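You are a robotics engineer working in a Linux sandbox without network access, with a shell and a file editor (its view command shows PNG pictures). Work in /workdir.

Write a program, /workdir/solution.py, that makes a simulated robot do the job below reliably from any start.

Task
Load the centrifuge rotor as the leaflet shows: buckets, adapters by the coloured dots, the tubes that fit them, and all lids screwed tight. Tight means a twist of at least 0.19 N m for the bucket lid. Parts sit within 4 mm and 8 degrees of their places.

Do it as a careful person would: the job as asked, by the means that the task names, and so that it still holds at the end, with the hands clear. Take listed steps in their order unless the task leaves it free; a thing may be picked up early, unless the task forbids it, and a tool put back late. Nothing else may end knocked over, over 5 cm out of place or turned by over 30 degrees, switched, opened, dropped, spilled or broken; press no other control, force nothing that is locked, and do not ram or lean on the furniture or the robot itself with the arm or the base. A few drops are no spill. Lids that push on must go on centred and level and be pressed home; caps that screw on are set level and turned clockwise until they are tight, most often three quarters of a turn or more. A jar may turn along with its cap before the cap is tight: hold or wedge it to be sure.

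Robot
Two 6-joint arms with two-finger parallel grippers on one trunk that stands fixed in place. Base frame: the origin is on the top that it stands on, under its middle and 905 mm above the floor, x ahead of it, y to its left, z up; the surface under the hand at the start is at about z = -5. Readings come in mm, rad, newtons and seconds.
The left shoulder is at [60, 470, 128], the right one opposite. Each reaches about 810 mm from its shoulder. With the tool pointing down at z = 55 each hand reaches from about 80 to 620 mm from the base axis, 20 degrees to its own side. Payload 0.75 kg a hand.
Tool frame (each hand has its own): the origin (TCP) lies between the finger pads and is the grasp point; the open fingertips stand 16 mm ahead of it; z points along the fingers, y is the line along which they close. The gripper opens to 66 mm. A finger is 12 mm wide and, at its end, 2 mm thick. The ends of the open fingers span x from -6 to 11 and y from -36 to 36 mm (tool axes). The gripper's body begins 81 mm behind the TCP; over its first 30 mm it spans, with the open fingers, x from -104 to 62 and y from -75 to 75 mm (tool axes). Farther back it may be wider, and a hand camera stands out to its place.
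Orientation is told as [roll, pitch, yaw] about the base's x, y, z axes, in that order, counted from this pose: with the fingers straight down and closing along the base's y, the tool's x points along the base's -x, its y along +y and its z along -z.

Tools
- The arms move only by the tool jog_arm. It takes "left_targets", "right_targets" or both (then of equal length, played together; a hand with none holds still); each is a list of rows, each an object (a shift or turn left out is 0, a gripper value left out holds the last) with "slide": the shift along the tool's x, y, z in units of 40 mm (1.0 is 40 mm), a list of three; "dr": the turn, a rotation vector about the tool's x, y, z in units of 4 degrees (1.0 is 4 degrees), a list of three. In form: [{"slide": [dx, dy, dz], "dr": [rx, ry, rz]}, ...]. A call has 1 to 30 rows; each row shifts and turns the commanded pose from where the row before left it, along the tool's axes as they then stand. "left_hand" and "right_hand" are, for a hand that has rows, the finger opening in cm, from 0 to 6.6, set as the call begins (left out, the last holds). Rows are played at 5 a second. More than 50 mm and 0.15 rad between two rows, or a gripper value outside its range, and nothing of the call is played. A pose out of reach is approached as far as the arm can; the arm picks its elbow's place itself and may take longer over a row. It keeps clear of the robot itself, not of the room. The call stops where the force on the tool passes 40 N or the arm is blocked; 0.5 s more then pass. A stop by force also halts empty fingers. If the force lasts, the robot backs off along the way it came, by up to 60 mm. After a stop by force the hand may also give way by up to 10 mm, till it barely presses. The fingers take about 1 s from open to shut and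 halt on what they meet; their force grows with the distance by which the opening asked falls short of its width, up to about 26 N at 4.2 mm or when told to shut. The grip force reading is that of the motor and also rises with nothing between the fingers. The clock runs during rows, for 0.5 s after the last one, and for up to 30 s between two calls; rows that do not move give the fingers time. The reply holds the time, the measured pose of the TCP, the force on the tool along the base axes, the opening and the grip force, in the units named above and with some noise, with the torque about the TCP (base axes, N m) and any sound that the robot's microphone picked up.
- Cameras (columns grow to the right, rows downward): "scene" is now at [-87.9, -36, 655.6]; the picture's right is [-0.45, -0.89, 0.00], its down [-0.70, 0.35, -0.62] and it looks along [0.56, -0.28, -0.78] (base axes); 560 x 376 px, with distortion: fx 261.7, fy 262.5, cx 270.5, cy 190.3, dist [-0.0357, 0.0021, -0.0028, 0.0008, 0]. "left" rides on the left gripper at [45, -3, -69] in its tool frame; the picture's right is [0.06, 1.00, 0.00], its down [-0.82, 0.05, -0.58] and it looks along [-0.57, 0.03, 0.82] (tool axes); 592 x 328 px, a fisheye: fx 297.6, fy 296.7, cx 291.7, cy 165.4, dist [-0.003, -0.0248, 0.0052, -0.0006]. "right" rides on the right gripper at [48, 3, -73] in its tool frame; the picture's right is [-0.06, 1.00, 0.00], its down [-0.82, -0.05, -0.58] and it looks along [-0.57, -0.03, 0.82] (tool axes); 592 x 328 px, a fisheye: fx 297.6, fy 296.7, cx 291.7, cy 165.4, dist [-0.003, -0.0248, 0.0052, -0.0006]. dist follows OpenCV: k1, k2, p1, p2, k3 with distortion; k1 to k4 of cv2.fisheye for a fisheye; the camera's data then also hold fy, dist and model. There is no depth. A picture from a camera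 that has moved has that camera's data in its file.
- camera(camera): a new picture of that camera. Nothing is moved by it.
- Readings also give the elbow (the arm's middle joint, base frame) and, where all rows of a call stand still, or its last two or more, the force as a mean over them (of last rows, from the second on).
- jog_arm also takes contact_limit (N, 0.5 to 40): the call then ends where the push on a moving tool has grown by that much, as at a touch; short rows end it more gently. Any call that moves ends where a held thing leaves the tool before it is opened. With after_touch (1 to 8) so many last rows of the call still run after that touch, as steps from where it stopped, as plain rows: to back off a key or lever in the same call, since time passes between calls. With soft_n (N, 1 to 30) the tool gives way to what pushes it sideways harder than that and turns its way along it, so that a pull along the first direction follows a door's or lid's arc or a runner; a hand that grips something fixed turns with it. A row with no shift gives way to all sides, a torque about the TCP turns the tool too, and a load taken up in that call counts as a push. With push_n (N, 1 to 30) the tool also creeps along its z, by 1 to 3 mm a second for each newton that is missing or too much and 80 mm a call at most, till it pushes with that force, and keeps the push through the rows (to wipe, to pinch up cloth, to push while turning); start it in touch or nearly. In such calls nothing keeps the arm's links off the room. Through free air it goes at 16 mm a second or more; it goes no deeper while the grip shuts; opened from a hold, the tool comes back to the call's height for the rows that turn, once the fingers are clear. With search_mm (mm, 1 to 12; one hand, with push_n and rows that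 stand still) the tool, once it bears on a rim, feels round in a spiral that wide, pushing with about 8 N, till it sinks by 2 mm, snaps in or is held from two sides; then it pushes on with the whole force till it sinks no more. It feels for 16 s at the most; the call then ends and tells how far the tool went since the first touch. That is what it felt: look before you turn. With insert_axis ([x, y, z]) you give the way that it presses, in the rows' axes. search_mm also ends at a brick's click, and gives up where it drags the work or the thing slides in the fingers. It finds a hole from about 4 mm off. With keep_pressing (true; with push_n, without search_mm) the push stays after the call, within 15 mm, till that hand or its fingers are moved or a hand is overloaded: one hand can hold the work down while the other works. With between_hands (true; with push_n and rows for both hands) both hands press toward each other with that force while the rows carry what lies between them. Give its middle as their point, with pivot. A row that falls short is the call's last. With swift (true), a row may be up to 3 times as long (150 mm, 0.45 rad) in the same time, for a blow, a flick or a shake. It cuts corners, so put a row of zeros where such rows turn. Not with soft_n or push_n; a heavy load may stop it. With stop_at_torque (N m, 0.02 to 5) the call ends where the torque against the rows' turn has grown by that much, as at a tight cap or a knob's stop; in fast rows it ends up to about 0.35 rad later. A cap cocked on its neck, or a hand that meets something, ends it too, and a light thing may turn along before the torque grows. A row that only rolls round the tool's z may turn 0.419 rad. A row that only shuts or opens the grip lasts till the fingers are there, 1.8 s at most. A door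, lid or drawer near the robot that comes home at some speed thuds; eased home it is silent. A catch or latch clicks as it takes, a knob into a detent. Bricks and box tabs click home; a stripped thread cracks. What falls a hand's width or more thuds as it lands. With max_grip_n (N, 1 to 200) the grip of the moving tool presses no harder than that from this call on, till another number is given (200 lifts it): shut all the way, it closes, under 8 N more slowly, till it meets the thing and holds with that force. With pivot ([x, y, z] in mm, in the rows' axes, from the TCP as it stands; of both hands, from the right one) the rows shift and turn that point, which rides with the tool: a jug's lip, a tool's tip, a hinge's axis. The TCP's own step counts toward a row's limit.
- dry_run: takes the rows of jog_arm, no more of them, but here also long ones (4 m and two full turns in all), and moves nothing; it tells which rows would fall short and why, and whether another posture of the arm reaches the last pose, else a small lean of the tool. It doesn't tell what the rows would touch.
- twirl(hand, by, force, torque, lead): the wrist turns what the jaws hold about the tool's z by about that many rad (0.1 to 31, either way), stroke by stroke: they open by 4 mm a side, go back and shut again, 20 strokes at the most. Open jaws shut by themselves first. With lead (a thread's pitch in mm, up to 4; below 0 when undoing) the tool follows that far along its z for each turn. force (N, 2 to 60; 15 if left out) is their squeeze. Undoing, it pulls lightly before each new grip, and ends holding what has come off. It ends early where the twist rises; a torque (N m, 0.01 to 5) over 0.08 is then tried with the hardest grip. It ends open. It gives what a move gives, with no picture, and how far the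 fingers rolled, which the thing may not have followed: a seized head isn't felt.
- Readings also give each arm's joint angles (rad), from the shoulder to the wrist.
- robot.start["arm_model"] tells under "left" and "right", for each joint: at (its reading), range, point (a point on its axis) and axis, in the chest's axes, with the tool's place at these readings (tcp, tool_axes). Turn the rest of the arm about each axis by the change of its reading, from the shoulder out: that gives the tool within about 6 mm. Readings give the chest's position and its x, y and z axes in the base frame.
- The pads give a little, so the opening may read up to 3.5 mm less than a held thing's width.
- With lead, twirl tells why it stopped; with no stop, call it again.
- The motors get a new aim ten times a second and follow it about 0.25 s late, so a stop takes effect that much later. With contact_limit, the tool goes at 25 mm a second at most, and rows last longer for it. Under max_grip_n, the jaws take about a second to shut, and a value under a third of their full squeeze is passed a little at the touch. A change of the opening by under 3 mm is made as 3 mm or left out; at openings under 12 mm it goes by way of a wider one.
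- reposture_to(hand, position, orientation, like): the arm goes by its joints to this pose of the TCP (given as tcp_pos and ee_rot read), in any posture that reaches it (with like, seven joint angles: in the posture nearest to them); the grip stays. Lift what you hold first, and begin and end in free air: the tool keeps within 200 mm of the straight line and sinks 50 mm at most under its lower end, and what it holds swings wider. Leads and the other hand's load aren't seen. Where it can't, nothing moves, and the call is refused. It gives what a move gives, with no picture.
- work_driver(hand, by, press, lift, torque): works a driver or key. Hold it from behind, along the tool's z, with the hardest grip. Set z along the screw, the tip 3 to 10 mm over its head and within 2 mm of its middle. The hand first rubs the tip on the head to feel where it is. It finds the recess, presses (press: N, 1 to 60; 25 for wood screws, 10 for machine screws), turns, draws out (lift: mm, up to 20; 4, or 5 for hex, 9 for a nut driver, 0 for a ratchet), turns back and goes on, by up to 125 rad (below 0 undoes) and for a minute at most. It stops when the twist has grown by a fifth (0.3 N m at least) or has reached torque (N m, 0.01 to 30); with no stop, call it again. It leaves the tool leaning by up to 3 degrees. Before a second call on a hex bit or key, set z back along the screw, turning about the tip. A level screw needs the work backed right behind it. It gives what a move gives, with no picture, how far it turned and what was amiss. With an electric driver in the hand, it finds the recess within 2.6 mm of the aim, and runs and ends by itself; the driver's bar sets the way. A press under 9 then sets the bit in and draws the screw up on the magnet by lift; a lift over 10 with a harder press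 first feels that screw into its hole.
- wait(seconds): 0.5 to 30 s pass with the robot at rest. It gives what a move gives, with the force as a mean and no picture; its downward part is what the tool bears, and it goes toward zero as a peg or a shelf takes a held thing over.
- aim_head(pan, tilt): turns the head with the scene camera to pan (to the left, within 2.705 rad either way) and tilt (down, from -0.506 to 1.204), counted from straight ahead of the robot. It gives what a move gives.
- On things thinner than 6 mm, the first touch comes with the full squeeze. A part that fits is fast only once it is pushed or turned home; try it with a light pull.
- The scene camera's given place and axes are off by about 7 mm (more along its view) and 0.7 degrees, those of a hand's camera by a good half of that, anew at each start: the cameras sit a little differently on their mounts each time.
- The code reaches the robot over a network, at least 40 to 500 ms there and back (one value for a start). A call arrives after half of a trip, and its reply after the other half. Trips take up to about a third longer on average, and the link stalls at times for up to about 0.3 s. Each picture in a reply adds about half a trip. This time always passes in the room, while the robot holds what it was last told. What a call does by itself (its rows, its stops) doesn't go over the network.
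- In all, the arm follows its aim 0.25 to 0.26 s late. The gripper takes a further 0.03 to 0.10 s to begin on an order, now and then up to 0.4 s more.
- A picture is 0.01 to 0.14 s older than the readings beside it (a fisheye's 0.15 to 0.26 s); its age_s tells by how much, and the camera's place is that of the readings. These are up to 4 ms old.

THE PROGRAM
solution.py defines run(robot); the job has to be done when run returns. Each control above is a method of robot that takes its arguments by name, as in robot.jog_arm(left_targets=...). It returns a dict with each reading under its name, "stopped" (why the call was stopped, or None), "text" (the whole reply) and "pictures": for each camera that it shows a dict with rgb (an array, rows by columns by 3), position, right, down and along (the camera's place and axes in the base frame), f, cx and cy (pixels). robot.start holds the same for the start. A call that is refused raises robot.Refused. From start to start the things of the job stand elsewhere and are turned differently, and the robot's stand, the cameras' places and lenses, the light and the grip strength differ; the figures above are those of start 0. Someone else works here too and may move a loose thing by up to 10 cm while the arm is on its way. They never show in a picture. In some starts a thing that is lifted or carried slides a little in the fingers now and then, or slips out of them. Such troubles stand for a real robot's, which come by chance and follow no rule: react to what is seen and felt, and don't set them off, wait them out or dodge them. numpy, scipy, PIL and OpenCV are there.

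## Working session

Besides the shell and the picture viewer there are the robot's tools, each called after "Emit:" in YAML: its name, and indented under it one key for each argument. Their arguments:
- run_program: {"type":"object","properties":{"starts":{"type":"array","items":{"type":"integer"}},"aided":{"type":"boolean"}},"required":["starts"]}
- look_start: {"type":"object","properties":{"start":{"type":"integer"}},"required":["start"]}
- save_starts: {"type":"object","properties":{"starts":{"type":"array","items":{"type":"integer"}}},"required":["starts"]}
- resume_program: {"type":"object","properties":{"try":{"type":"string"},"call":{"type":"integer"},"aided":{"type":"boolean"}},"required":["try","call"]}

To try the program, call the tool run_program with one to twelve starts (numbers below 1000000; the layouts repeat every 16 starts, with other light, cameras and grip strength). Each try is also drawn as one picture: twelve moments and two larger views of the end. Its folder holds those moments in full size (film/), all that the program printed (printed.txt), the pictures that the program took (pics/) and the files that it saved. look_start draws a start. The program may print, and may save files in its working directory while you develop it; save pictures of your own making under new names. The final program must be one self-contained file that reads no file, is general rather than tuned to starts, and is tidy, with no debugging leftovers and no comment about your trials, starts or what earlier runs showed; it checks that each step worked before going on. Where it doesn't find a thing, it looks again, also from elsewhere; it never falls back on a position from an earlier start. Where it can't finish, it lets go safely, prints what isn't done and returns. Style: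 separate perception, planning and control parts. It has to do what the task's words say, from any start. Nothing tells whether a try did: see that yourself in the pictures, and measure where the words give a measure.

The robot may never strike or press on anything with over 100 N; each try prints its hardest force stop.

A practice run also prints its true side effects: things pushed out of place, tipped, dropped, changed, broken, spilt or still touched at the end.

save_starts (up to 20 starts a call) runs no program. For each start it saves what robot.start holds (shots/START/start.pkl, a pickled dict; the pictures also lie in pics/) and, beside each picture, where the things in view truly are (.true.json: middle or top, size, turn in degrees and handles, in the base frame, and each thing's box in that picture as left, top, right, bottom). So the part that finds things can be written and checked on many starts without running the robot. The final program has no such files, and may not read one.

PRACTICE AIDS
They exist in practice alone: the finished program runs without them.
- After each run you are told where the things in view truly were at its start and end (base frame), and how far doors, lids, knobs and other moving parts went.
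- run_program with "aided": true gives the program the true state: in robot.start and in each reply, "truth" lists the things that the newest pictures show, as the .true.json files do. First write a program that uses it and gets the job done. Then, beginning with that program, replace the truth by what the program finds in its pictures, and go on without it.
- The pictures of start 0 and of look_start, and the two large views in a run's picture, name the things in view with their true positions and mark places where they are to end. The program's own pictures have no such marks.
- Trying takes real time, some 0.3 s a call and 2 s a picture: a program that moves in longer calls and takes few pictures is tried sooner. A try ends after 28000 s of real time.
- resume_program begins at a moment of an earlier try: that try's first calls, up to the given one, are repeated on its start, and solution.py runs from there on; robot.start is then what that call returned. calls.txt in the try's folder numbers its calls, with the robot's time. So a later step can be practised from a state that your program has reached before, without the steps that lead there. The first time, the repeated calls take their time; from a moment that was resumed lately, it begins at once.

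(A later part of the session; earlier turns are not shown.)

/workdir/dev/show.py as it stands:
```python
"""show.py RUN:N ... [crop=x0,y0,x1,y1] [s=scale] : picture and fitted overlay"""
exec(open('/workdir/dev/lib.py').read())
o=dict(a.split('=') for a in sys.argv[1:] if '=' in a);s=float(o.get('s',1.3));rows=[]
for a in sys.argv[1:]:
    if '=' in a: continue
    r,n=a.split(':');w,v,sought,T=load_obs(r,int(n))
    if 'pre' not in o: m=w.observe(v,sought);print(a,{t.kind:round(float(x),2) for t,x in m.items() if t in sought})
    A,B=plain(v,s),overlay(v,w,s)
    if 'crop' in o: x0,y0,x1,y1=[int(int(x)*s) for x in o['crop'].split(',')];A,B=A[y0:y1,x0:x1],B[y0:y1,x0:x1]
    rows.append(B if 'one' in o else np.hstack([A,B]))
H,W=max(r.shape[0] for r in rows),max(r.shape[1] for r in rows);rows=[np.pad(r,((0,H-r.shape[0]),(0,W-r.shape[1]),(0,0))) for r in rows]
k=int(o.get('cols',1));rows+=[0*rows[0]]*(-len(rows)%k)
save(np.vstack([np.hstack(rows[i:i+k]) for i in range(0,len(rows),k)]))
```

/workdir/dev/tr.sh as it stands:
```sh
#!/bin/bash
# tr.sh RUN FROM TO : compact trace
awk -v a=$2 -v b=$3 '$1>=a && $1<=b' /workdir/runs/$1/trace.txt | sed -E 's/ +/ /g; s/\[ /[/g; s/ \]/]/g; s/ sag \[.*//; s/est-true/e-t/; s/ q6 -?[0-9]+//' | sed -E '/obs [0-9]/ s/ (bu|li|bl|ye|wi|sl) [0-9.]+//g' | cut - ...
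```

Emit:
run_program:
  starts: [0,2,6,7,10,11,12,13,14,15]
  aided: true

```text
start 0: the program ran to its end; ended at 887 s after 443 calls; force stops 0; side effects: none; picture: runs/020_start0/film.png
truly, at the start (base frame, mm): rotor bucket middle [300.0, -81.0, 38.0], turned 5.0 degrees; tube adapter middle [268.0, -420.0, 44.0], turned -85.0 degrees; wide culture tube middle [249.0, -592.0, 60.0], turned -85.0 degrees; rotor bucket middle [292.0, 19.0, 38.0], turned 5.0 degrees; tube adapter middle [358.0, -412.0, 44.0], turned -85.0 degrees; slim culture tube middle [311.0, -587.0, 60.0], turned -85.0 degrees; rotor bucket middle [390.0, -73.0, 38.0], turned 5.0 degrees; tube adapter middle [364.0, -492.0, 44.0], turned -85.0 degrees; wide culture tube middle [434.0, -577.0, 60.0], turned -85.0 degrees; rotor bucket middle [382.0, 26.0, 38.0], turned 5.0 degrees; tube adapter middle [274.0, -499.0, 44.0], turned -85.0 degrees; slim culture tube middle [372.0, -582.0, 60.0], turned -85.0 degrees; bucket lid middle [211.0, -88.0, 30.0], turned -85.0 degrees; bucket lid middle [203.0, 7.0, 30.0], turned -85.0 degrees; bucket lid middle [240.0, 105.0, 30.0], turned -85.0 degrees; bucket lid middle [330.0, 112.0, 30.0], turned -85.0 degrees
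truly, at the end (base frame, mm): rotor bucket middle [359.0, -199.0, 50.0], turned 50.0 degrees; tube adapter middle [264.0, -205.0, 60.0], turned -50.0 degrees; wide culture tube middle [249.0, -592.0, 60.0], turned -85.0 degrees; rotor bucket middle [271.0, -303.0, 50.0], turned 50.0 degrees; tube adapter middle [292.0, -381.0, 20.0], turned -91.0 degrees; slim culture tube middle [311.0, -587.0, 60.0], turned -85.0 degrees; rotor bucket middle [367.0, -294.0, 50.0], turned -40.0 degrees; tube adapter middle [367.0, -294.0, 60.0], turned -50.0 degrees; wide culture tube middle [434.0, -576.0, 60.0], turned -85.0 degrees; rotor bucket middle [264.0, -205.0, 50.0], turned -41.0 degrees; tube adapter middle [360.0, -198.0, 60.0], turned -35.0 degrees; slim culture tube middle [373.0, -582.0, 60.0], turned -85.0 degrees; bucket lid middle [211.0, -88.0, 30.0], turned -85.0 degrees; bucket lid middle [203.0, 7.0, 30.0], turned -85.0 degrees; bucket lid middle [240.0, 105.0, 30.0], turned -85.0 degrees; bucket lid middle [330.0, 112.0, 30.0], turned -85.0 degrees
65 DEVDROP bucket [ 363.7 -144.8   88.7] 0.0
65 the right arm stopped: stopped in row 1: the held thing left
303 heard: thud
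305 DEVDROP yellow adapter [ 369.2 -375.   101.3] 0.0
305 the right arm stopped: stopped in row 1: the held thing left
441 no part for the next step can be brought to the rotor
Not done, because no part for the next step can be brought to the rotor: place 1 lacks its wide tube, lid; place 2 lacks its slim tube, lid; place 3 lacks its wide tube, lid; place 4 lacks its yellow adapter, slim tube, lid
calls 443 wall 980

start 2: the program ran to its end; ended at 913 s after 456 calls; force stops 0; side effects: none; picture: runs/020_start2/film.png
truly, at the start (base frame, mm): rotor bucket middle [330.0, -72.0, 33.0], turned 7.0 degrees; tube adapter middle [312.0, -412.0, 39.0], turned -83.0 degrees; wide culture tube middle [301.0, -585.0, 56.0], turned -83.0 degrees; rotor bucket middle [318.0, 27.0, 33.0], turned 7.0 degrees; tube adapter middle [402.0, -401.0, 39.0], turned -83.0 degrees; slim culture tube middle [362.0, -577.0, 56.0], turned -83.0 degrees; rotor bucket middle [420.0, -61.0, 33.0], turned 7.0 degrees; tube adapter middle [412.0, -480.0, 39.0], turned -83.0 degrees; wide culture tube middle [485.0, -562.0, 56.0], turned -83.0 degrees; rotor bucket middle [407.0, 38.0, 33.0], turned 7.0 degrees; tube adapter middle [322.0, -491.0, 39.0], turned -83.0 degrees; slim culture tube middle [424.0, -569.0, 56.0], turned -83.0 degrees; bucket lid middle [241.0, -83.0, 25.0], turned -83.0 degrees; bucket lid middle [229.0, 11.0, 25.0], turned -83.0 degrees; bucket lid middle [262.0, 111.0, 25.0], turned -83.0 degrees; bucket lid middle [351.0, 122.0, 25.0], turned -83.0 degrees
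truly, at the end (base frame, mm): rotor bucket middle [393.0, -186.0, 45.0], turned 52.0 degrees; tube adapter middle [298.0, -197.0, 55.0], turned -44.0 degrees; wide culture tube middle [408.0, -282.0, 74.0], turned -31.0 degrees; rotor bucket middle [407.0, -282.0, 45.0], turned -38.0 degrees; tube adapter middle [393.0, -185.0, 55.0], turned -61.0 degrees; slim culture tube middle [362.0, -577.0, 56.0], turned -83.0 degrees; rotor bucket middle [310.0, -295.0, 45.0], turned 52.0 degrees; tube adapter middle [407.0, -282.0, 55.0], turned -115.0 degrees; wide culture tube middle [298.0, -198.0, 74.0], turned -4.0 degrees; rotor bucket middle [298.0, -198.0, 45.0], turned -38.0 degrees; tube adapter middle [310.0, -295.0, 55.0], turned -45.0 degrees; slim culture tube middle [379.0, -341.0, 33.0], turned 164.0 degrees; bucket lid middle [241.0, -83.0, 25.0], turned -83.0 degrees; bucket lid middle [229.0, 11.0, 25.0], turned -83.0 degrees; bucket lid middle [262.0, 111.0, 25.0], turned -83.0 degrees; bucket lid middle [351.0, 122.0, 25.0], turned -83.0 degrees
66 DEVDROP bucket [420.4 -62.1  86.5] 0.0
66 the right arm stopped: stopped in row 1: the held thing left
83 the bucket is not where it was
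230 heard: thud
232 DEVDROP blue adapter [ 410.3 -457.6   97.4] 0.0
232 the right arm stopped: stopped in row 1: the held thing left
398 heard: thud
400 DEVDROP slim tube [ 410.7 -375.2   98.3] 0.0
400 the right arm stopped: stopped in row 1: the held thing left
454 a slim tube is not found
Not done, because a slim tube is not found: place 1 lacks its lid; place 2 lacks its slim tube, lid; place 3 lacks its lid; place 4 lacks its slim tube, lid
calls 456 wall 999

start 6: the program ran to its end; ended at 1017 s after 564 calls; force stops 0; side effects: none; picture: runs/020_start6/film.png
truly, at the start (base frame, mm): rotor bucket middle [329.0, 213.0, 35.0], turned -8.0 degrees; tube adapter middle [224.0, -111.0, 41.0], turned -98.0 degrees; wide culture tube middle [169.0, -275.0, 57.0], turned -98.0 degrees; rotor bucket middle [342.0, 312.0, 35.0], turned -8.0 degrees; tube adapter middle [314.0, -123.0, 41.0], turned -98.0 degrees; slim culture tube middle [230.0, -283.0, 57.0], turned -98.0 degrees; rotor bucket middle [418.0, 201.0, 35.0], turned -8.0 degrees; tube adapter middle [303.0, -202.0, 41.0], turned -98.0 degrees; wide culture tube middle [353.0, -300.0, 57.0], turned -98.0 degrees; rotor bucket middle [431.0, 300.0, 35.0], turned -8.0 degrees; tube adapter middle [214.0, -190.0, 41.0], turned -98.0 degrees; slim culture tube middle [292.0, -292.0, 57.0], turned -98.0 degrees; bucket lid middle [240.0, 225.0, 27.0], turned -98.0 degrees; bucket lid middle [252.0, 319.0, 27.0], turned -98.0 degrees; bucket lid middle [310.0, 407.0, 27.0], turned -98.0 degrees; bucket lid middle [399.0, 395.0, 27.0], turned -98.0 degrees
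truly, at the end (base frame, mm): rotor bucket middle [252.0, 4.0, 47.0], turned 37.0 degrees; tube adapter middle [265.0, 100.0, 57.0], turned 34.0 degrees; wide culture tube middle [349.0, -9.0, 75.0], turned -106.0 degrees; rotor bucket middle [361.0, 85.0, 47.0], turned 37.0 degrees; tube adapter middle [361.0, 85.0, 57.0], turned -62.0 degrees; slim culture tube middle [361.0, 84.0, 75.0], turned -37.0 degrees; rotor bucket middle [348.0, -10.0, 47.0], turned -53.0 degrees; tube adapter middle [349.0, -9.0, 57.0], turned -91.0 degrees; wide culture tube middle [264.0, 99.0, 75.0], turned -58.0 degrees; rotor bucket middle [266.0, 100.0, 47.0], turned -53.0 degrees; tube adapter middle [252.0, 4.0, 57.0], turned -91.0 degrees; slim culture tube middle [245.0, -51.0, 5.0], turned -118.0 degrees; bucket lid middle [240.0, 225.0, 27.0], turned -98.0 degrees; bucket lid middle [252.0, 319.0, 27.0], turned -98.0 degrees; bucket lid middle [310.0, 407.0, 27.0], turned -98.0 degrees; bucket lid middle [399.0, 395.0, 27.0], turned -98.0 degrees
189 DEVDROP blue adapter [236.1 -36.7  99.9] 0.0
189 the left arm stopped: stopped in row 1: the held thing left 
422 DEVDROP slim tube [ 297.  -247.8   69.9] 0.0
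422 the right arm stopped: stopped in row 1: the held thing left
562 no part for the next step can be brought to the rotor
Not done, because no part for the next step can be brought to the rotor: place 1 lacks its lid; place 2 lacks its lid; place 3 lacks its lid; place 4 lacks its slim tube, lid
calls 564 wall 1140

start 7: the program ran to its end; ended at 1371 s after 641 calls; force stops 0; side effects: none; picture: runs/020_start7/film.png
truly, at the start (base frame, mm): rotor bucket middle [292.0, -83.0, 34.0], turned 4.0 degrees; tube adapter middle [257.0, -422.0, 40.0], turned -86.0 degrees; wide culture tube middle [236.0, -594.0, 56.0], turned -86.0 degrees; rotor bucket middle [284.0, 17.0, 34.0], turned 4.0 degrees; tube adapter middle [346.0, -415.0, 40.0], turned -86.0 degrees; slim culture tube middle [298.0, -589.0, 56.0], turned -86.0 degrees; rotor bucket middle [382.0, -77.0, 34.0], turned 4.0 degrees; tube adapter middle [352.0, -495.0, 40.0], turned -86.0 degrees; wide culture tube middle [422.0, -580.0, 56.0], turned -86.0 degrees; rotor bucket middle [374.0, 23.0, 34.0], turned 4.0 degrees; tube adapter middle [262.0, -501.0, 40.0], turned -86.0 degrees; slim culture tube middle [360.0, -585.0, 56.0], turned -86.0 degrees; bucket lid middle [202.0, -90.0, 26.0], turned -86.0 degrees; bucket lid middle [195.0, 5.0, 26.0], turned -86.0 degrees; bucket lid middle [233.0, 103.0, 26.0], turned -86.0 degrees; bucket lid middle [323.0, 110.0, 26.0], turned -86.0 degrees
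truly, at the end (base frame, mm): rotor bucket middle [260.0, -303.0, 46.0], turned 48.0 degrees; tube adapter middle [358.0, -295.0, 56.0], turned -67.0 degrees; wide culture tube middle [359.0, -296.0, 74.0], turned -5.0 degrees; rotor bucket middle [350.0, -201.0, 46.0], turned 48.0 degrees; tube adapter middle [350.0, -201.0, 56.0], turned -49.0 degrees; slim culture tube middle [349.0, -201.0, 74.0], turned -9.0 degrees; rotor bucket middle [357.0, -295.0, 46.0], turned -42.0 degrees; tube adapter middle [254.0, -207.0, 56.0], turned -38.0 degrees; wide culture tube middle [254.0, -206.0, 74.0], turned 8.0 degrees; rotor bucket middle [254.0, -206.0, 46.0], turned -42.0 degrees; tube adapter middle [260.0, -304.0, 56.0], turned -40.0 degrees; slim culture tube middle [260.0, -304.0, 74.0], turned -53.0 degrees; bucket lid middle [357.0, -295.0, 107.0], turned 132.0 degrees; bucket lid middle [350.0, -201.0, 107.0], turned 24.0 degrees; bucket lid middle [260.0, -303.0, 107.0], turned 149.0 degrees; bucket lid middle [254.0, -206.0, 107.0], turned 147.0 degrees
163 heard: thud
165 DEVDROP yellow adapter [ 350.7 -376.4  101.3] 0.0
165 the right arm stopped: stopped in row 1: the held thing left
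336 DEVDROP wide tube [ 278.2 -499.8   86.7] 0.0
336 the right arm stopped: stopped in row 1: the held thing left
411 DEVDROP lid [234.7 -63.6  75.2] 0.0
411 the right arm stopped: stopped in row 1: the held thing left
The rotor is loaded and all four lids are tight.
calls 641 wall 1623

start 10: the program ran to its end; ended at 847 s after 463 calls; force stops 0; side effects: none; picture: runs/020_start10/film.png
truly, at the start (base frame, mm): rotor bucket middle [295.0, 200.0, 40.0], turned -9.0 degrees; tube adapter middle [183.0, -122.0, 46.0], turned -99.0 degrees; wide culture tube middle [124.0, -284.0, 62.0], turned -99.0 degrees; rotor bucket middle [311.0, 298.0, 40.0], turned -9.0 degrees; tube adapter middle [272.0, -136.0, 46.0], turned -99.0 degrees; slim culture tube middle [185.0, -294.0, 62.0], turned -99.0 degrees; rotor bucket middle [384.0, 185.0, 40.0], turned -9.0 degrees; tube adapter middle [260.0, -215.0, 46.0], turned -99.0 degrees; wide culture tube middle [308.0, -314.0, 62.0], turned -99.0 degrees; rotor bucket middle [400.0, 284.0, 40.0], turned -9.0 degrees; tube adapter middle [171.0, -201.0, 46.0], turned -99.0 degrees; slim culture tube middle [246.0, -304.0, 62.0], turned -99.0 degrees; bucket lid middle [207.0, 214.0, 32.0], turned -99.0 degrees; bucket lid middle [221.0, 308.0, 32.0], turned -99.0 degrees; bucket lid middle [281.0, 394.0, 32.0], turned -99.0 degrees; bucket lid middle [370.0, 380.0, 32.0], turned -99.0 degrees
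truly, at the end (base frame, mm): rotor bucket middle [308.0, -24.0, 52.0], turned -54.0 degrees; tube adapter middle [230.0, 88.0, 62.0], turned -109.0 degrees; wide culture tube middle [308.0, -23.0, 80.0], turned -77.0 degrees; rotor bucket middle [323.0, 73.0, 52.0], turned 36.0 degrees; tube adapter middle [323.0, 73.0, 62.0], turned -79.0 degrees; slim culture tube middle [246.0, -230.0, 10.0], turned -127.0 degrees; rotor bucket middle [214.0, -8.0, 52.0], turned 36.0 degrees; tube adapter middle [308.0, -24.0, 62.0], turned -77.0 degrees; wide culture tube middle [230.0, 88.0, 80.0], turned -81.0 degrees; rotor bucket middle [230.0, 88.0, 52.0], turned -55.0 degrees; tube adapter middle [213.0, -8.0, 62.0], turned -96.0 degrees; slim culture tube middle [322.0, 72.0, 80.0], turned -79.0 degrees; bucket lid middle [207.0, 214.0, 32.0], turned -99.0 degrees; bucket lid middle [222.0, 308.0, 32.0], turned -99.0 degrees; bucket lid middle [281.0, 394.0, 32.0], turned -99.0 degrees; bucket lid middle [370.0, 380.0, 32.0], turned -99.0 degrees
322 heard: thud
324 DEVDROP wide tube [ 262.8 -116.4   96.2] 0.0
324 the right arm stopped: stopped in row 1: the held thing left
403 heard: thud
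405 DEVDROP slim tube [ 194.7 -197.2   88.9] 0.0
405 the right arm stopped: stopped in row 1: the held thing left
461 a slim tube is not found
Not done, because a slim tube is not found: place 1 lacks its lid; place 2 lacks its lid; place 3 lacks its lid; place 4 lacks its slim tube, lid
calls 463 wall 934

start 11: the program ran to its end; ended at 724 s after 345 calls; force stops 0; side effects: none; picture: runs/020_start11/film.png
truly, at the start (base frame, mm): rotor bucket middle [322.0, -113.0, 34.0], turned 0.0 degrees; tube adapter middle [261.0, -448.0, 40.0], turned -90.0 degrees; wide culture tube middle [228.0, -618.0, 56.0], turned -90.0 degrees; rotor bucket middle [322.0, -13.0, 34.0], turned 0.0 degrees; tube adapter middle [351.0, -448.0, 40.0], turned -90.0 degrees; slim culture tube middle [290.0, -618.0, 56.0], turned -90.0 degrees; rotor bucket middle [412.0, -113.0, 34.0], turned 0.0 degrees; tube adapter middle [351.0, -528.0, 40.0], turned -90.0 degrees; wide culture tube middle [414.0, -618.0, 56.0], turned -90.0 degrees; rotor bucket middle [412.0, -13.0, 34.0], turned 0.0 degrees; tube adapter middle [261.0, -528.0, 40.0], turned -90.0 degrees; slim culture tube middle [352.0, -618.0, 56.0], turned -90.0 degrees; bucket lid middle [232.0, -113.0, 26.0], turned -90.0 degrees; bucket lid middle [232.0, -18.0, 26.0], turned -90.0 degrees; bucket lid middle [278.0, 77.0, 26.0], turned -90.0 degrees; bucket lid middle [368.0, 77.0, 26.0], turned -90.0 degrees
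truly, at the end (base frame, mm): rotor bucket middle [274.0, -331.0, 46.0], turned 45.0 degrees; tube adapter middle [275.0, -233.0, 56.0], turned -44.0 degrees; wide culture tube middle [370.0, -330.0, 74.0], turned -15.0 degrees; rotor bucket middle [274.0, -233.0, 46.0], turned -45.0 degrees; tube adapter middle [275.0, -332.0, 56.0], turned -61.0 degrees; slim culture tube middle [233.0, -485.0, 4.0], turned 108.0 degrees; rotor bucket middle [370.0, -235.0, 46.0], turned 45.0 degrees; tube adapter middle [370.0, -330.0, 56.0], turned -45.0 degrees; wide culture tube middle [276.0, -232.0, 74.0], turned -1.0 degrees; rotor bucket middle [371.0, -330.0, 46.0], turned -45.0 degrees; tube adapter middle [371.0, -235.0, 56.0], turned -45.0 degrees; slim culture tube middle [352.0, -618.0, 56.0], turned -90.0 degrees; bucket lid middle [232.0, -113.0, 26.0], turned -90.0 degrees; bucket lid middle [232.0, -18.0, 26.0], turned -90.0 degrees; bucket lid middle [278.0, 77.0, 26.0], turned -90.0 degrees; bucket lid middle [368.0, 77.0, 26.0], turned -90.0 degrees
299 DEVDROP slim tube [ 307.3 -557.3   76.5] 0.0
299 the right arm stopped: stopped in row 1: the held thing left
343 a slim tube is not found
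Not done, because a slim tube is not found: place 1 lacks its lid; place 2 lacks its slim tube, lid; place 3 lacks its lid; place 4 lacks its slim tube, lid
calls 345 wall 762

start 12: the program ran to its end; ended at 1810 s after 731 calls; force stops 0; side effects: none; picture: runs/020_start12/film.png
truly, at the start (base frame, mm): rotor bucket middle [302.0, -71.0, 39.0], turned 11.0 degrees; tube adapter middle [304.0, -412.0, 45.0], turned -79.0 degrees; wide culture tube middle [302.0, -585.0, 62.0], turned -79.0 degrees; rotor bucket middle [283.0, 27.0, 39.0], turned 11.0 degrees; tube adapter middle [392.0, -395.0, 45.0], turned -79.0 degrees; slim culture tube middle [363.0, -574.0, 62.0], turned -79.0 degrees; rotor bucket middle [390.0, -55.0, 39.0], turned 11.0 degrees; tube adapter middle [407.0, -474.0, 45.0], turned -79.0 degrees; wide culture tube middle [485.0, -551.0, 62.0], turned -79.0 degrees; rotor bucket middle [372.0, 43.0, 39.0], turned 11.0 degrees; tube adapter middle [318.0, -490.0, 45.0], turned -79.0 degrees; slim culture tube middle [424.0, -562.0, 62.0], turned -79.0 degrees; bucket lid middle [213.0, -88.0, 31.0], turned -79.0 degrees; bucket lid middle [196.0, 6.0, 31.0], turned -79.0 degrees; bucket lid middle [223.0, 107.0, 31.0], turned -79.0 degrees; bucket lid middle [311.0, 124.0, 31.0], turned -79.0 degrees
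truly, at the end (base frame, mm): rotor bucket middle [296.0, -295.0, 51.0], turned 54.0 degrees; tube adapter middle [278.0, -198.0, 61.0], turned -40.0 degrees; wide culture tube middle [278.0, -198.0, 80.0], turned -141.0 degrees; rotor bucket middle [370.0, -181.0, 51.0], turned 54.0 degrees; tube adapter middle [295.0, -295.0, 61.0], turned -55.0 degrees; slim culture tube middle [370.0, -181.0, 80.0], turned -23.0 degrees; rotor bucket middle [390.0, -275.0, 51.0], turned -35.0 degrees; tube adapter middle [390.0, -275.0, 61.0], turned -54.0 degrees; wide culture tube middle [390.0, -275.0, 80.0], turned -12.0 degrees; rotor bucket middle [277.0, -199.0, 51.0], turned -36.0 degrees; tube adapter middle [370.0, -181.0, 61.0], turned -37.0 degrees; slim culture tube middle [295.0, -295.0, 80.0], turned -26.0 degrees; bucket lid middle [370.0, -181.0, 112.0], turned -77.0 degrees; bucket lid middle [296.0, -295.0, 112.0], turned -89.0 degrees; bucket lid middle [390.0, -275.0, 112.0], turned 149.0 degrees; bucket lid middle [277.0, -199.0, 112.0], turned 144.0 degrees
287 DEVDROP wide tube [ 317.6 -529.3   77.1] 0.0
287 the right arm stopped: stopped in row 1: the held thing left
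427 DEVDROP lid [ 235.1 -120.9  125.8] 0.0
427 the right arm stopped: stopped in row 1: the held thing left
485 heard: thud
487 DEVDROP lid [ 241.2 -148.7  152.6] 0.0
487 the right arm stopped: stopped in row 1: the held thing left
671 DROP lid from [247.  17.  32.] hand x [-0.3 -1. ]
671 the right arm stopped: stopped in row 6 (right hand): the he
The rotor is loaded and all four lids are tight.
calls 731 wall 2026

start 13: the program ran to its end; ended at 1285 s after 596 calls; force stops 0; side effects: none; picture: runs/020_start13/film.png
truly, at the start (base frame, mm): rotor bucket middle [274.0, -157.0, 34.0], turned 8.0 degrees; tube adapter middle [264.0, -498.0, 40.0], turned -82.0 degrees; wide culture tube middle [256.0, -671.0, 57.0], turned -82.0 degrees; rotor bucket middle [260.0, -59.0, 34.0], turned 8.0 degrees; tube adapter middle [353.0, -485.0, 40.0], turned -82.0 degrees; slim culture tube middle [317.0, -662.0, 57.0], turned -82.0 degrees; rotor bucket middle [363.0, -144.0, 34.0], turned 8.0 degrees; tube adapter middle [364.0, -564.0, 40.0], turned -82.0 degrees; wide culture tube middle [440.0, -643.0, 57.0], turned -82.0 degrees; rotor bucket middle [349.0, -45.0, 34.0], turned 8.0 degrees; tube adapter middle [275.0, -577.0, 40.0], turned -82.0 degrees; slim culture tube middle [379.0, -653.0, 57.0], turned -82.0 degrees; bucket lid middle [185.0, -171.0, 26.0], turned -82.0 degrees; bucket lid middle [171.0, -77.0, 26.0], turned -82.0 degrees; bucket lid middle [202.0, 24.0, 26.0], turned -82.0 degrees; bucket lid middle [291.0, 37.0, 26.0], turned -82.0 degrees
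truly, at the end (base frame, mm): rotor bucket middle [245.0, -285.0, 46.0], turned -38.0 degrees; tube adapter middle [355.0, -365.0, 56.0], turned -44.0 degrees; wide culture tube middle [245.0, -286.0, 75.0], turned -1.0 degrees; rotor bucket middle [355.0, -364.0, 46.0], turned -37.0 degrees; tube adapter middle [340.0, -270.0, 56.0], turned -44.0 degrees; slim culture tube middle [259.0, -380.0, 75.0], turned -29.0 degrees; rotor bucket middle [259.0, -379.0, 46.0], turned 52.0 degrees; tube adapter middle [245.0, -285.0, 56.0], turned -30.0 degrees; wide culture tube middle [356.0, -365.0, 75.0], turned -25.0 degrees; rotor bucket middle [340.0, -270.0, 46.0], turned 52.0 degrees; tube adapter middle [259.0, -379.0, 56.0], turned -28.0 degrees; slim culture tube middle [341.0, -271.0, 75.0], turned -13.0 degrees; bucket lid middle [259.0, -379.0, 107.0], turned 156.0 degrees; bucket lid middle [355.0, -364.0, 107.0], turned 137.0 degrees; bucket lid middle [340.0, -270.0, 107.0], turned 164.0 degrees; bucket lid middle [245.0, -285.0, 107.0], turned 168.0 degrees
367 DEVDROP lid [180.6 -91.1  75.3] 0.0
367 the right arm stopped: stopped in row 1: the held thing left
433 DEVDROP lid [212.4   5.7  78.8] 0.0
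433 the right arm stopped: stopped in row 1: the held thing left
The rotor is loaded and all four lids are tight.
calls 596 wall 1592

start 14: the program ran to its end; ended at 1582 s after 645 calls; force stops 0; side effects: none; picture: runs/020_start14/film.png
truly, at the start (base frame, mm): rotor bucket middle [302.0, -75.0, 42.0], turned 3.0 degrees; tube adapter middle [258.0, -412.0, 48.0], turned -87.0 degrees; wide culture tube middle [234.0, -584.0, 64.0], turned -87.0 degrees; rotor bucket middle [297.0, 25.0, 42.0], turned 3.0 degrees; tube adapter middle [348.0, -408.0, 48.0], turned -87.0 degrees; slim culture tube middle [296.0, -581.0, 64.0], turned -87.0 degrees; rotor bucket middle [392.0, -70.0, 42.0], turned 3.0 degrees; tube adapter middle [352.0, -488.0, 48.0], turned -87.0 degrees; wide culture tube middle [420.0, -574.0, 64.0], turned -87.0 degrees; rotor bucket middle [387.0, 30.0, 42.0], turned 3.0 degrees; tube adapter middle [262.0, -492.0, 48.0], turned -87.0 degrees; slim culture tube middle [358.0, -577.0, 64.0], turned -87.0 degrees; bucket lid middle [212.0, -79.0, 34.0], turned -87.0 degrees; bucket lid middle [207.0, 16.0, 34.0], turned -87.0 degrees; bucket lid middle [247.0, 113.0, 34.0], turned -87.0 degrees; bucket lid middle [337.0, 117.0, 34.0], turned -87.0 degrees
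truly, at the end (base frame, mm): rotor bucket middle [265.0, -294.0, 54.0], turned 47.0 degrees; tube adapter middle [261.0, -197.0, 64.0], turned -53.0 degrees; wide culture tube middle [261.0, -197.0, 82.0], turned -10.0 degrees; rotor bucket middle [261.0, -197.0, 54.0], turned -43.0 degrees; tube adapter middle [265.0, -294.0, 64.0], turned -70.0 degrees; slim culture tube middle [357.0, -193.0, 82.0], turned -12.0 degrees; rotor bucket middle [362.0, -288.0, 54.0], turned -43.0 degrees; tube adapter middle [362.0, -288.0, 64.0], turned -53.0 degrees; wide culture tube middle [361.0, -289.0, 82.0], turned -11.0 degrees; rotor bucket middle [356.0, -193.0, 54.0], turned 47.0 degrees; tube adapter middle [356.0, -193.0, 64.0], turned -40.0 degrees; slim culture tube middle [265.0, -294.0, 82.0], turned -42.0 degrees; bucket lid middle [356.0, -193.0, 115.0], turned 167.0 degrees; bucket lid middle [362.0, -288.0, 115.0], turned -159.0 degrees; bucket lid middle [265.0, -294.0, 115.0], turned 127.0 degrees; bucket lid middle [261.0, -197.0, 115.0], turned 130.0 degrees
342 DEVDROP lid [266.5 -88.6  89.3] 0.0
342 the right arm stopped: stopped in row 1: the held thing left
359 the lid is not where it was
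467 DEVDROP lid [230.8 -87.6  61.1] 0.0
467 the right arm stopped: stopped in row 1: the held thing left
The rotor is loaded and all four lids are tight.
calls 645 wall 1808

start 15: the program ran to its end; ended at 755 s after 358 calls; force stops 0; side effects: none; picture: runs/020_start15/film.png
truly, at the start (base frame, mm): rotor bucket middle [309.0, -65.0, 33.0], turned 10.0 degrees; tube adapter middle [310.0, -405.0, 39.0], turned -80.0 degrees; wide culture tube middle [307.0, -578.0, 56.0], turned -80.0 degrees; rotor bucket middle [291.0, 34.0, 33.0], turned 10.0 degrees; tube adapter middle [398.0, -389.0, 39.0], turned -80.0 degrees; slim culture tube middle [368.0, -567.0, 56.0], turned -80.0 degrees; rotor bucket middle [398.0, -49.0, 33.0], turned 10.0 degrees; tube adapter middle [412.0, -468.0, 39.0], turned -80.0 degrees; wide culture tube middle [490.0, -545.0, 56.0], turned -80.0 degrees; rotor bucket middle [380.0, 50.0, 33.0], turned 10.0 degrees; tube adapter middle [324.0, -484.0, 39.0], turned -80.0 degrees; slim culture tube middle [429.0, -556.0, 56.0], turned -80.0 degrees; bucket lid middle [221.0, -81.0, 25.0], turned -80.0 degrees; bucket lid middle [204.0, 13.0, 25.0], turned -80.0 degrees; bucket lid middle [231.0, 114.0, 25.0], turned -80.0 degrees; bucket lid middle [320.0, 130.0, 25.0], turned -80.0 degrees
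truly, at the end (base frame, mm): rotor bucket middle [301.0, -288.0, 45.0], turned 55.0 degrees; tube adapter middle [397.0, -269.0, 55.0], turned -69.0 degrees; wide culture tube middle [397.0, -269.0, 74.0], turned -25.0 degrees; rotor bucket middle [284.0, -192.0, 45.0], turned 145.0 degrees; tube adapter middle [301.0, -287.0, 55.0], turned -55.0 degrees; slim culture tube middle [368.0, -567.0, 56.0], turned -80.0 degrees; rotor bucket middle [396.0, -270.0, 45.0], turned -35.0 degrees; tube adapter middle [285.0, -192.0, 55.0], turned -25.0 degrees; wide culture tube middle [286.0, -192.0, 74.0], turned 21.0 degrees; rotor bucket middle [379.0, -176.0, 45.0], turned 55.0 degrees; tube adapter middle [379.0, -175.0, 55.0], turned -39.0 degrees; slim culture tube middle [270.0, -339.0, 4.0], turned -146.0 degrees; bucket lid middle [221.0, -81.0, 25.0], turned -80.0 degrees; bucket lid middle [204.0, 13.0, 25.0], turned -80.0 degrees; bucket lid middle [231.0, 114.0, 25.0], turned -80.0 degrees; bucket lid middle [320.0, 130.0, 25.0], turned -80.0 degrees
297 heard: thud
299 DEVDROP slim tube [ 380.2 -445.6   95.3] 0.0
299 the right arm stopped: stopped in row 1: the held thing left
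356 a slim tube is not found
Not done, because a slim tube is not found: place 1 lacks its lid; place 2 lacks its slim tube, lid; place 3 lacks its lid; place 4 lacks its slim tube, lid
calls 358 wall 793
```

```bash
cd /workdir; dev/tr.sh 020_start11 299 345 | cut -c1-190 | grep -v "obs [0-9]* *$" | grep -v " go " | head -60
```

```text
 299 SOUND DEVDROP slim tube [307.3 -557.3 76.5] 0.0
 299 SETBACK the right arm stopped: stopped in row 1: the held thing left the tool
 299 > recover
 301 > advance t=599 wall 636
 302 obs 106 ro 0.84
 302 > find_again slim tube
 302 > find_on_bench slim tube
 305 obs 107 search slim tube [287.8 -471.4] [185.6 -450.8 10.8] ax [0. -1. -0.]
 307 obs 108 search slim tube [311.8 -558.]
 309 obs 109 search slim tube [266.7 -569.2]
 311 obs 110 search slim tube [397.1 -562.7]
 313 obs 111 search slim tube [273.5 -417.5]
 315 obs 112 search slim tube [251. -681.8]
 317 obs 113 search slim tube [397.2 -422.7]
 319 obs 114 search slim tube [394.8 -678.9]
 321 obs 115 search slim tube [129.2 -690.9]
 323 obs 116 search slim tube [254.2 -279.1]
 325 obs 117 search slim tube [397.3 -282.7]
 327 obs 118 search slim tube [132.1 -257.4]
 329 obs 119 search slim tube [250.7 -142.6]
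 331 obs 120 search slim tube [397.4 -142.7]
 333 obs 121 search slim tube [124.1 -142.5]
 335 obs 122 search slim tube [250.8 -2.6]
 337 obs 123 search slim tube [397.5 -2.7]
 339 obs 124 search slim tube [124.2 -2.5]
 341 obs 125 search slim tube [250.9 95.4]
 343 obs 126 search slim tube [394.9 92.4]
 343 SETBACK a slim tube is not found
 343 > withdraw
```

```bash
cd /workdir && for a in "10 405 461" "15 299 356"; do echo == $a; dev/tr.sh 020_start$a | cut -c1-170 | grep -v "obs [0-9]* *$" | grep -v " go " | grep -v "tube \[[^]]*\]$" | head -30; done
```

```text
== 10 405 461
 405 SOUND DEVDROP slim tube [194.7 -197.2 88.9] 0.0
 405 SETBACK the right arm stopped: stopped in row 1: the held thing left the tool
 405 > recover
 407 > advance t=703 wall 787
 408 obs 134 ro 0.90
 408 > find_again slim tube
 408 > find_on_bench slim tube
 413 obs 136 search slim tube [194.9 -196.9] [249.1 -228.3 10.8] ax [0.7 -0.7 0.]
 415 obs 137 ro 0.81 sl* 0.47
 415 slim tube moved [-4.2 -5.4 -0.9] [0.1 0.2 5.4] at [205.6 -192.1 9.9] e-t [2.6 0.2 -0.2] tilt 90.2/88 yaw -127
 417 obs 138 search slim tube [149.2 -226.4] [248.6 -230.8 10.8] ax [0.8 -0.7 -0.]
 419 obs 139 ro 0.85 sl* 0.42
 419 slim tube moved [-0.7 0.3 -0.2] [0.1 0.1 0.2] at [204.5 -193.2 10.6] e-t [2. -0.4 0.5] tilt 90.1/88 yaw -127
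 423 obs 141 search slim tube [292.3 -257.6] [243. -237. 10.8] ax [0.8 -0.6 0.]
 425 obs 142 ro 0.87 sl* 0.56
 425 slim tube moved [3.9 4.2 -0.6] [-0.7 -0.9 -3.6] at [199.3 -201.1 10.2] e-t [-1.2 -5.8 1.3] tilt 88.9/88 yaw -127
 427 obs 143 ro 0.85
 427 slim tube moved [-0. -0. 0.] [0. -0. -0.] at [199.3 -201.1 10.2] e-t [-1.2 -5.8 1.3] tilt 88.9/88 yaw -127
 461 SETBACK a slim tube is not found
 461 > withdraw
== 15 299 356
 299 SOUND DEVDROP slim tube [380.2 -445.6 95.3] 0.0
 299 SETBACK the right arm stopped: stopped in row 1: the held thing left the tool
 299 > recover
 301 > advance t=589 wall 634
 302 obs 110 ro 0.78
 302 > find_again slim tube
 302 > find_on_bench slim tube
 305 obs 111 search slim tube [321. -396.2] [272.6 -341.7 10.8] ax [-1. 0. -0.]
 307 obs 112 search slim tube [235.5 -330.] [272.8 -342.3 10.8] ax [-1. -0. 0.]
 309 obs 113 ro 0.92
 309 slim tube moved [0. 0. -0.] [0. 0. -0.] at [330. -341.8 10.8] e-t [2.8 -3.3 6.8] tilt 90.0/88 yaw -146
 319 obs 118 search slim tube [293.4 -378.2] [168.3 -347.4 10.8] ax [1. 0.1 0.]
 321 obs 119 ro 0.78 sl* 0.48
 321 slim tube moved [0.2 1. -0.7] [0. -0.3 -0.5] at [111.4 -352. 10.1] e-t [-101.5 -7.9 6.4] tilt 89.7/88 yaw -146
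 333 obs 125 search slim tube [139.6 -246.1] [273. -335.8 10.8] ax [-1. -0.1 -0.]
 335 obs 126 ro 0.93
 335 slim tube moved [0. 0. -0.] [0. 0. 0.] at [330. -330.3 10.8] e-t [3. 3.2 6.8] tilt 90.0/88 yaw -146
 356 SETBACK a slim tube is not found
 356 > withdraw
```

```bash
cd /workdir && python3 dev/show.py 020_start11:107 020_start11:111 020_start10:137 020_start10:139 020_start15:112 020_start15:113 cols=2 one=1 s=1.5 pre=1
```

```text
(no output)
```

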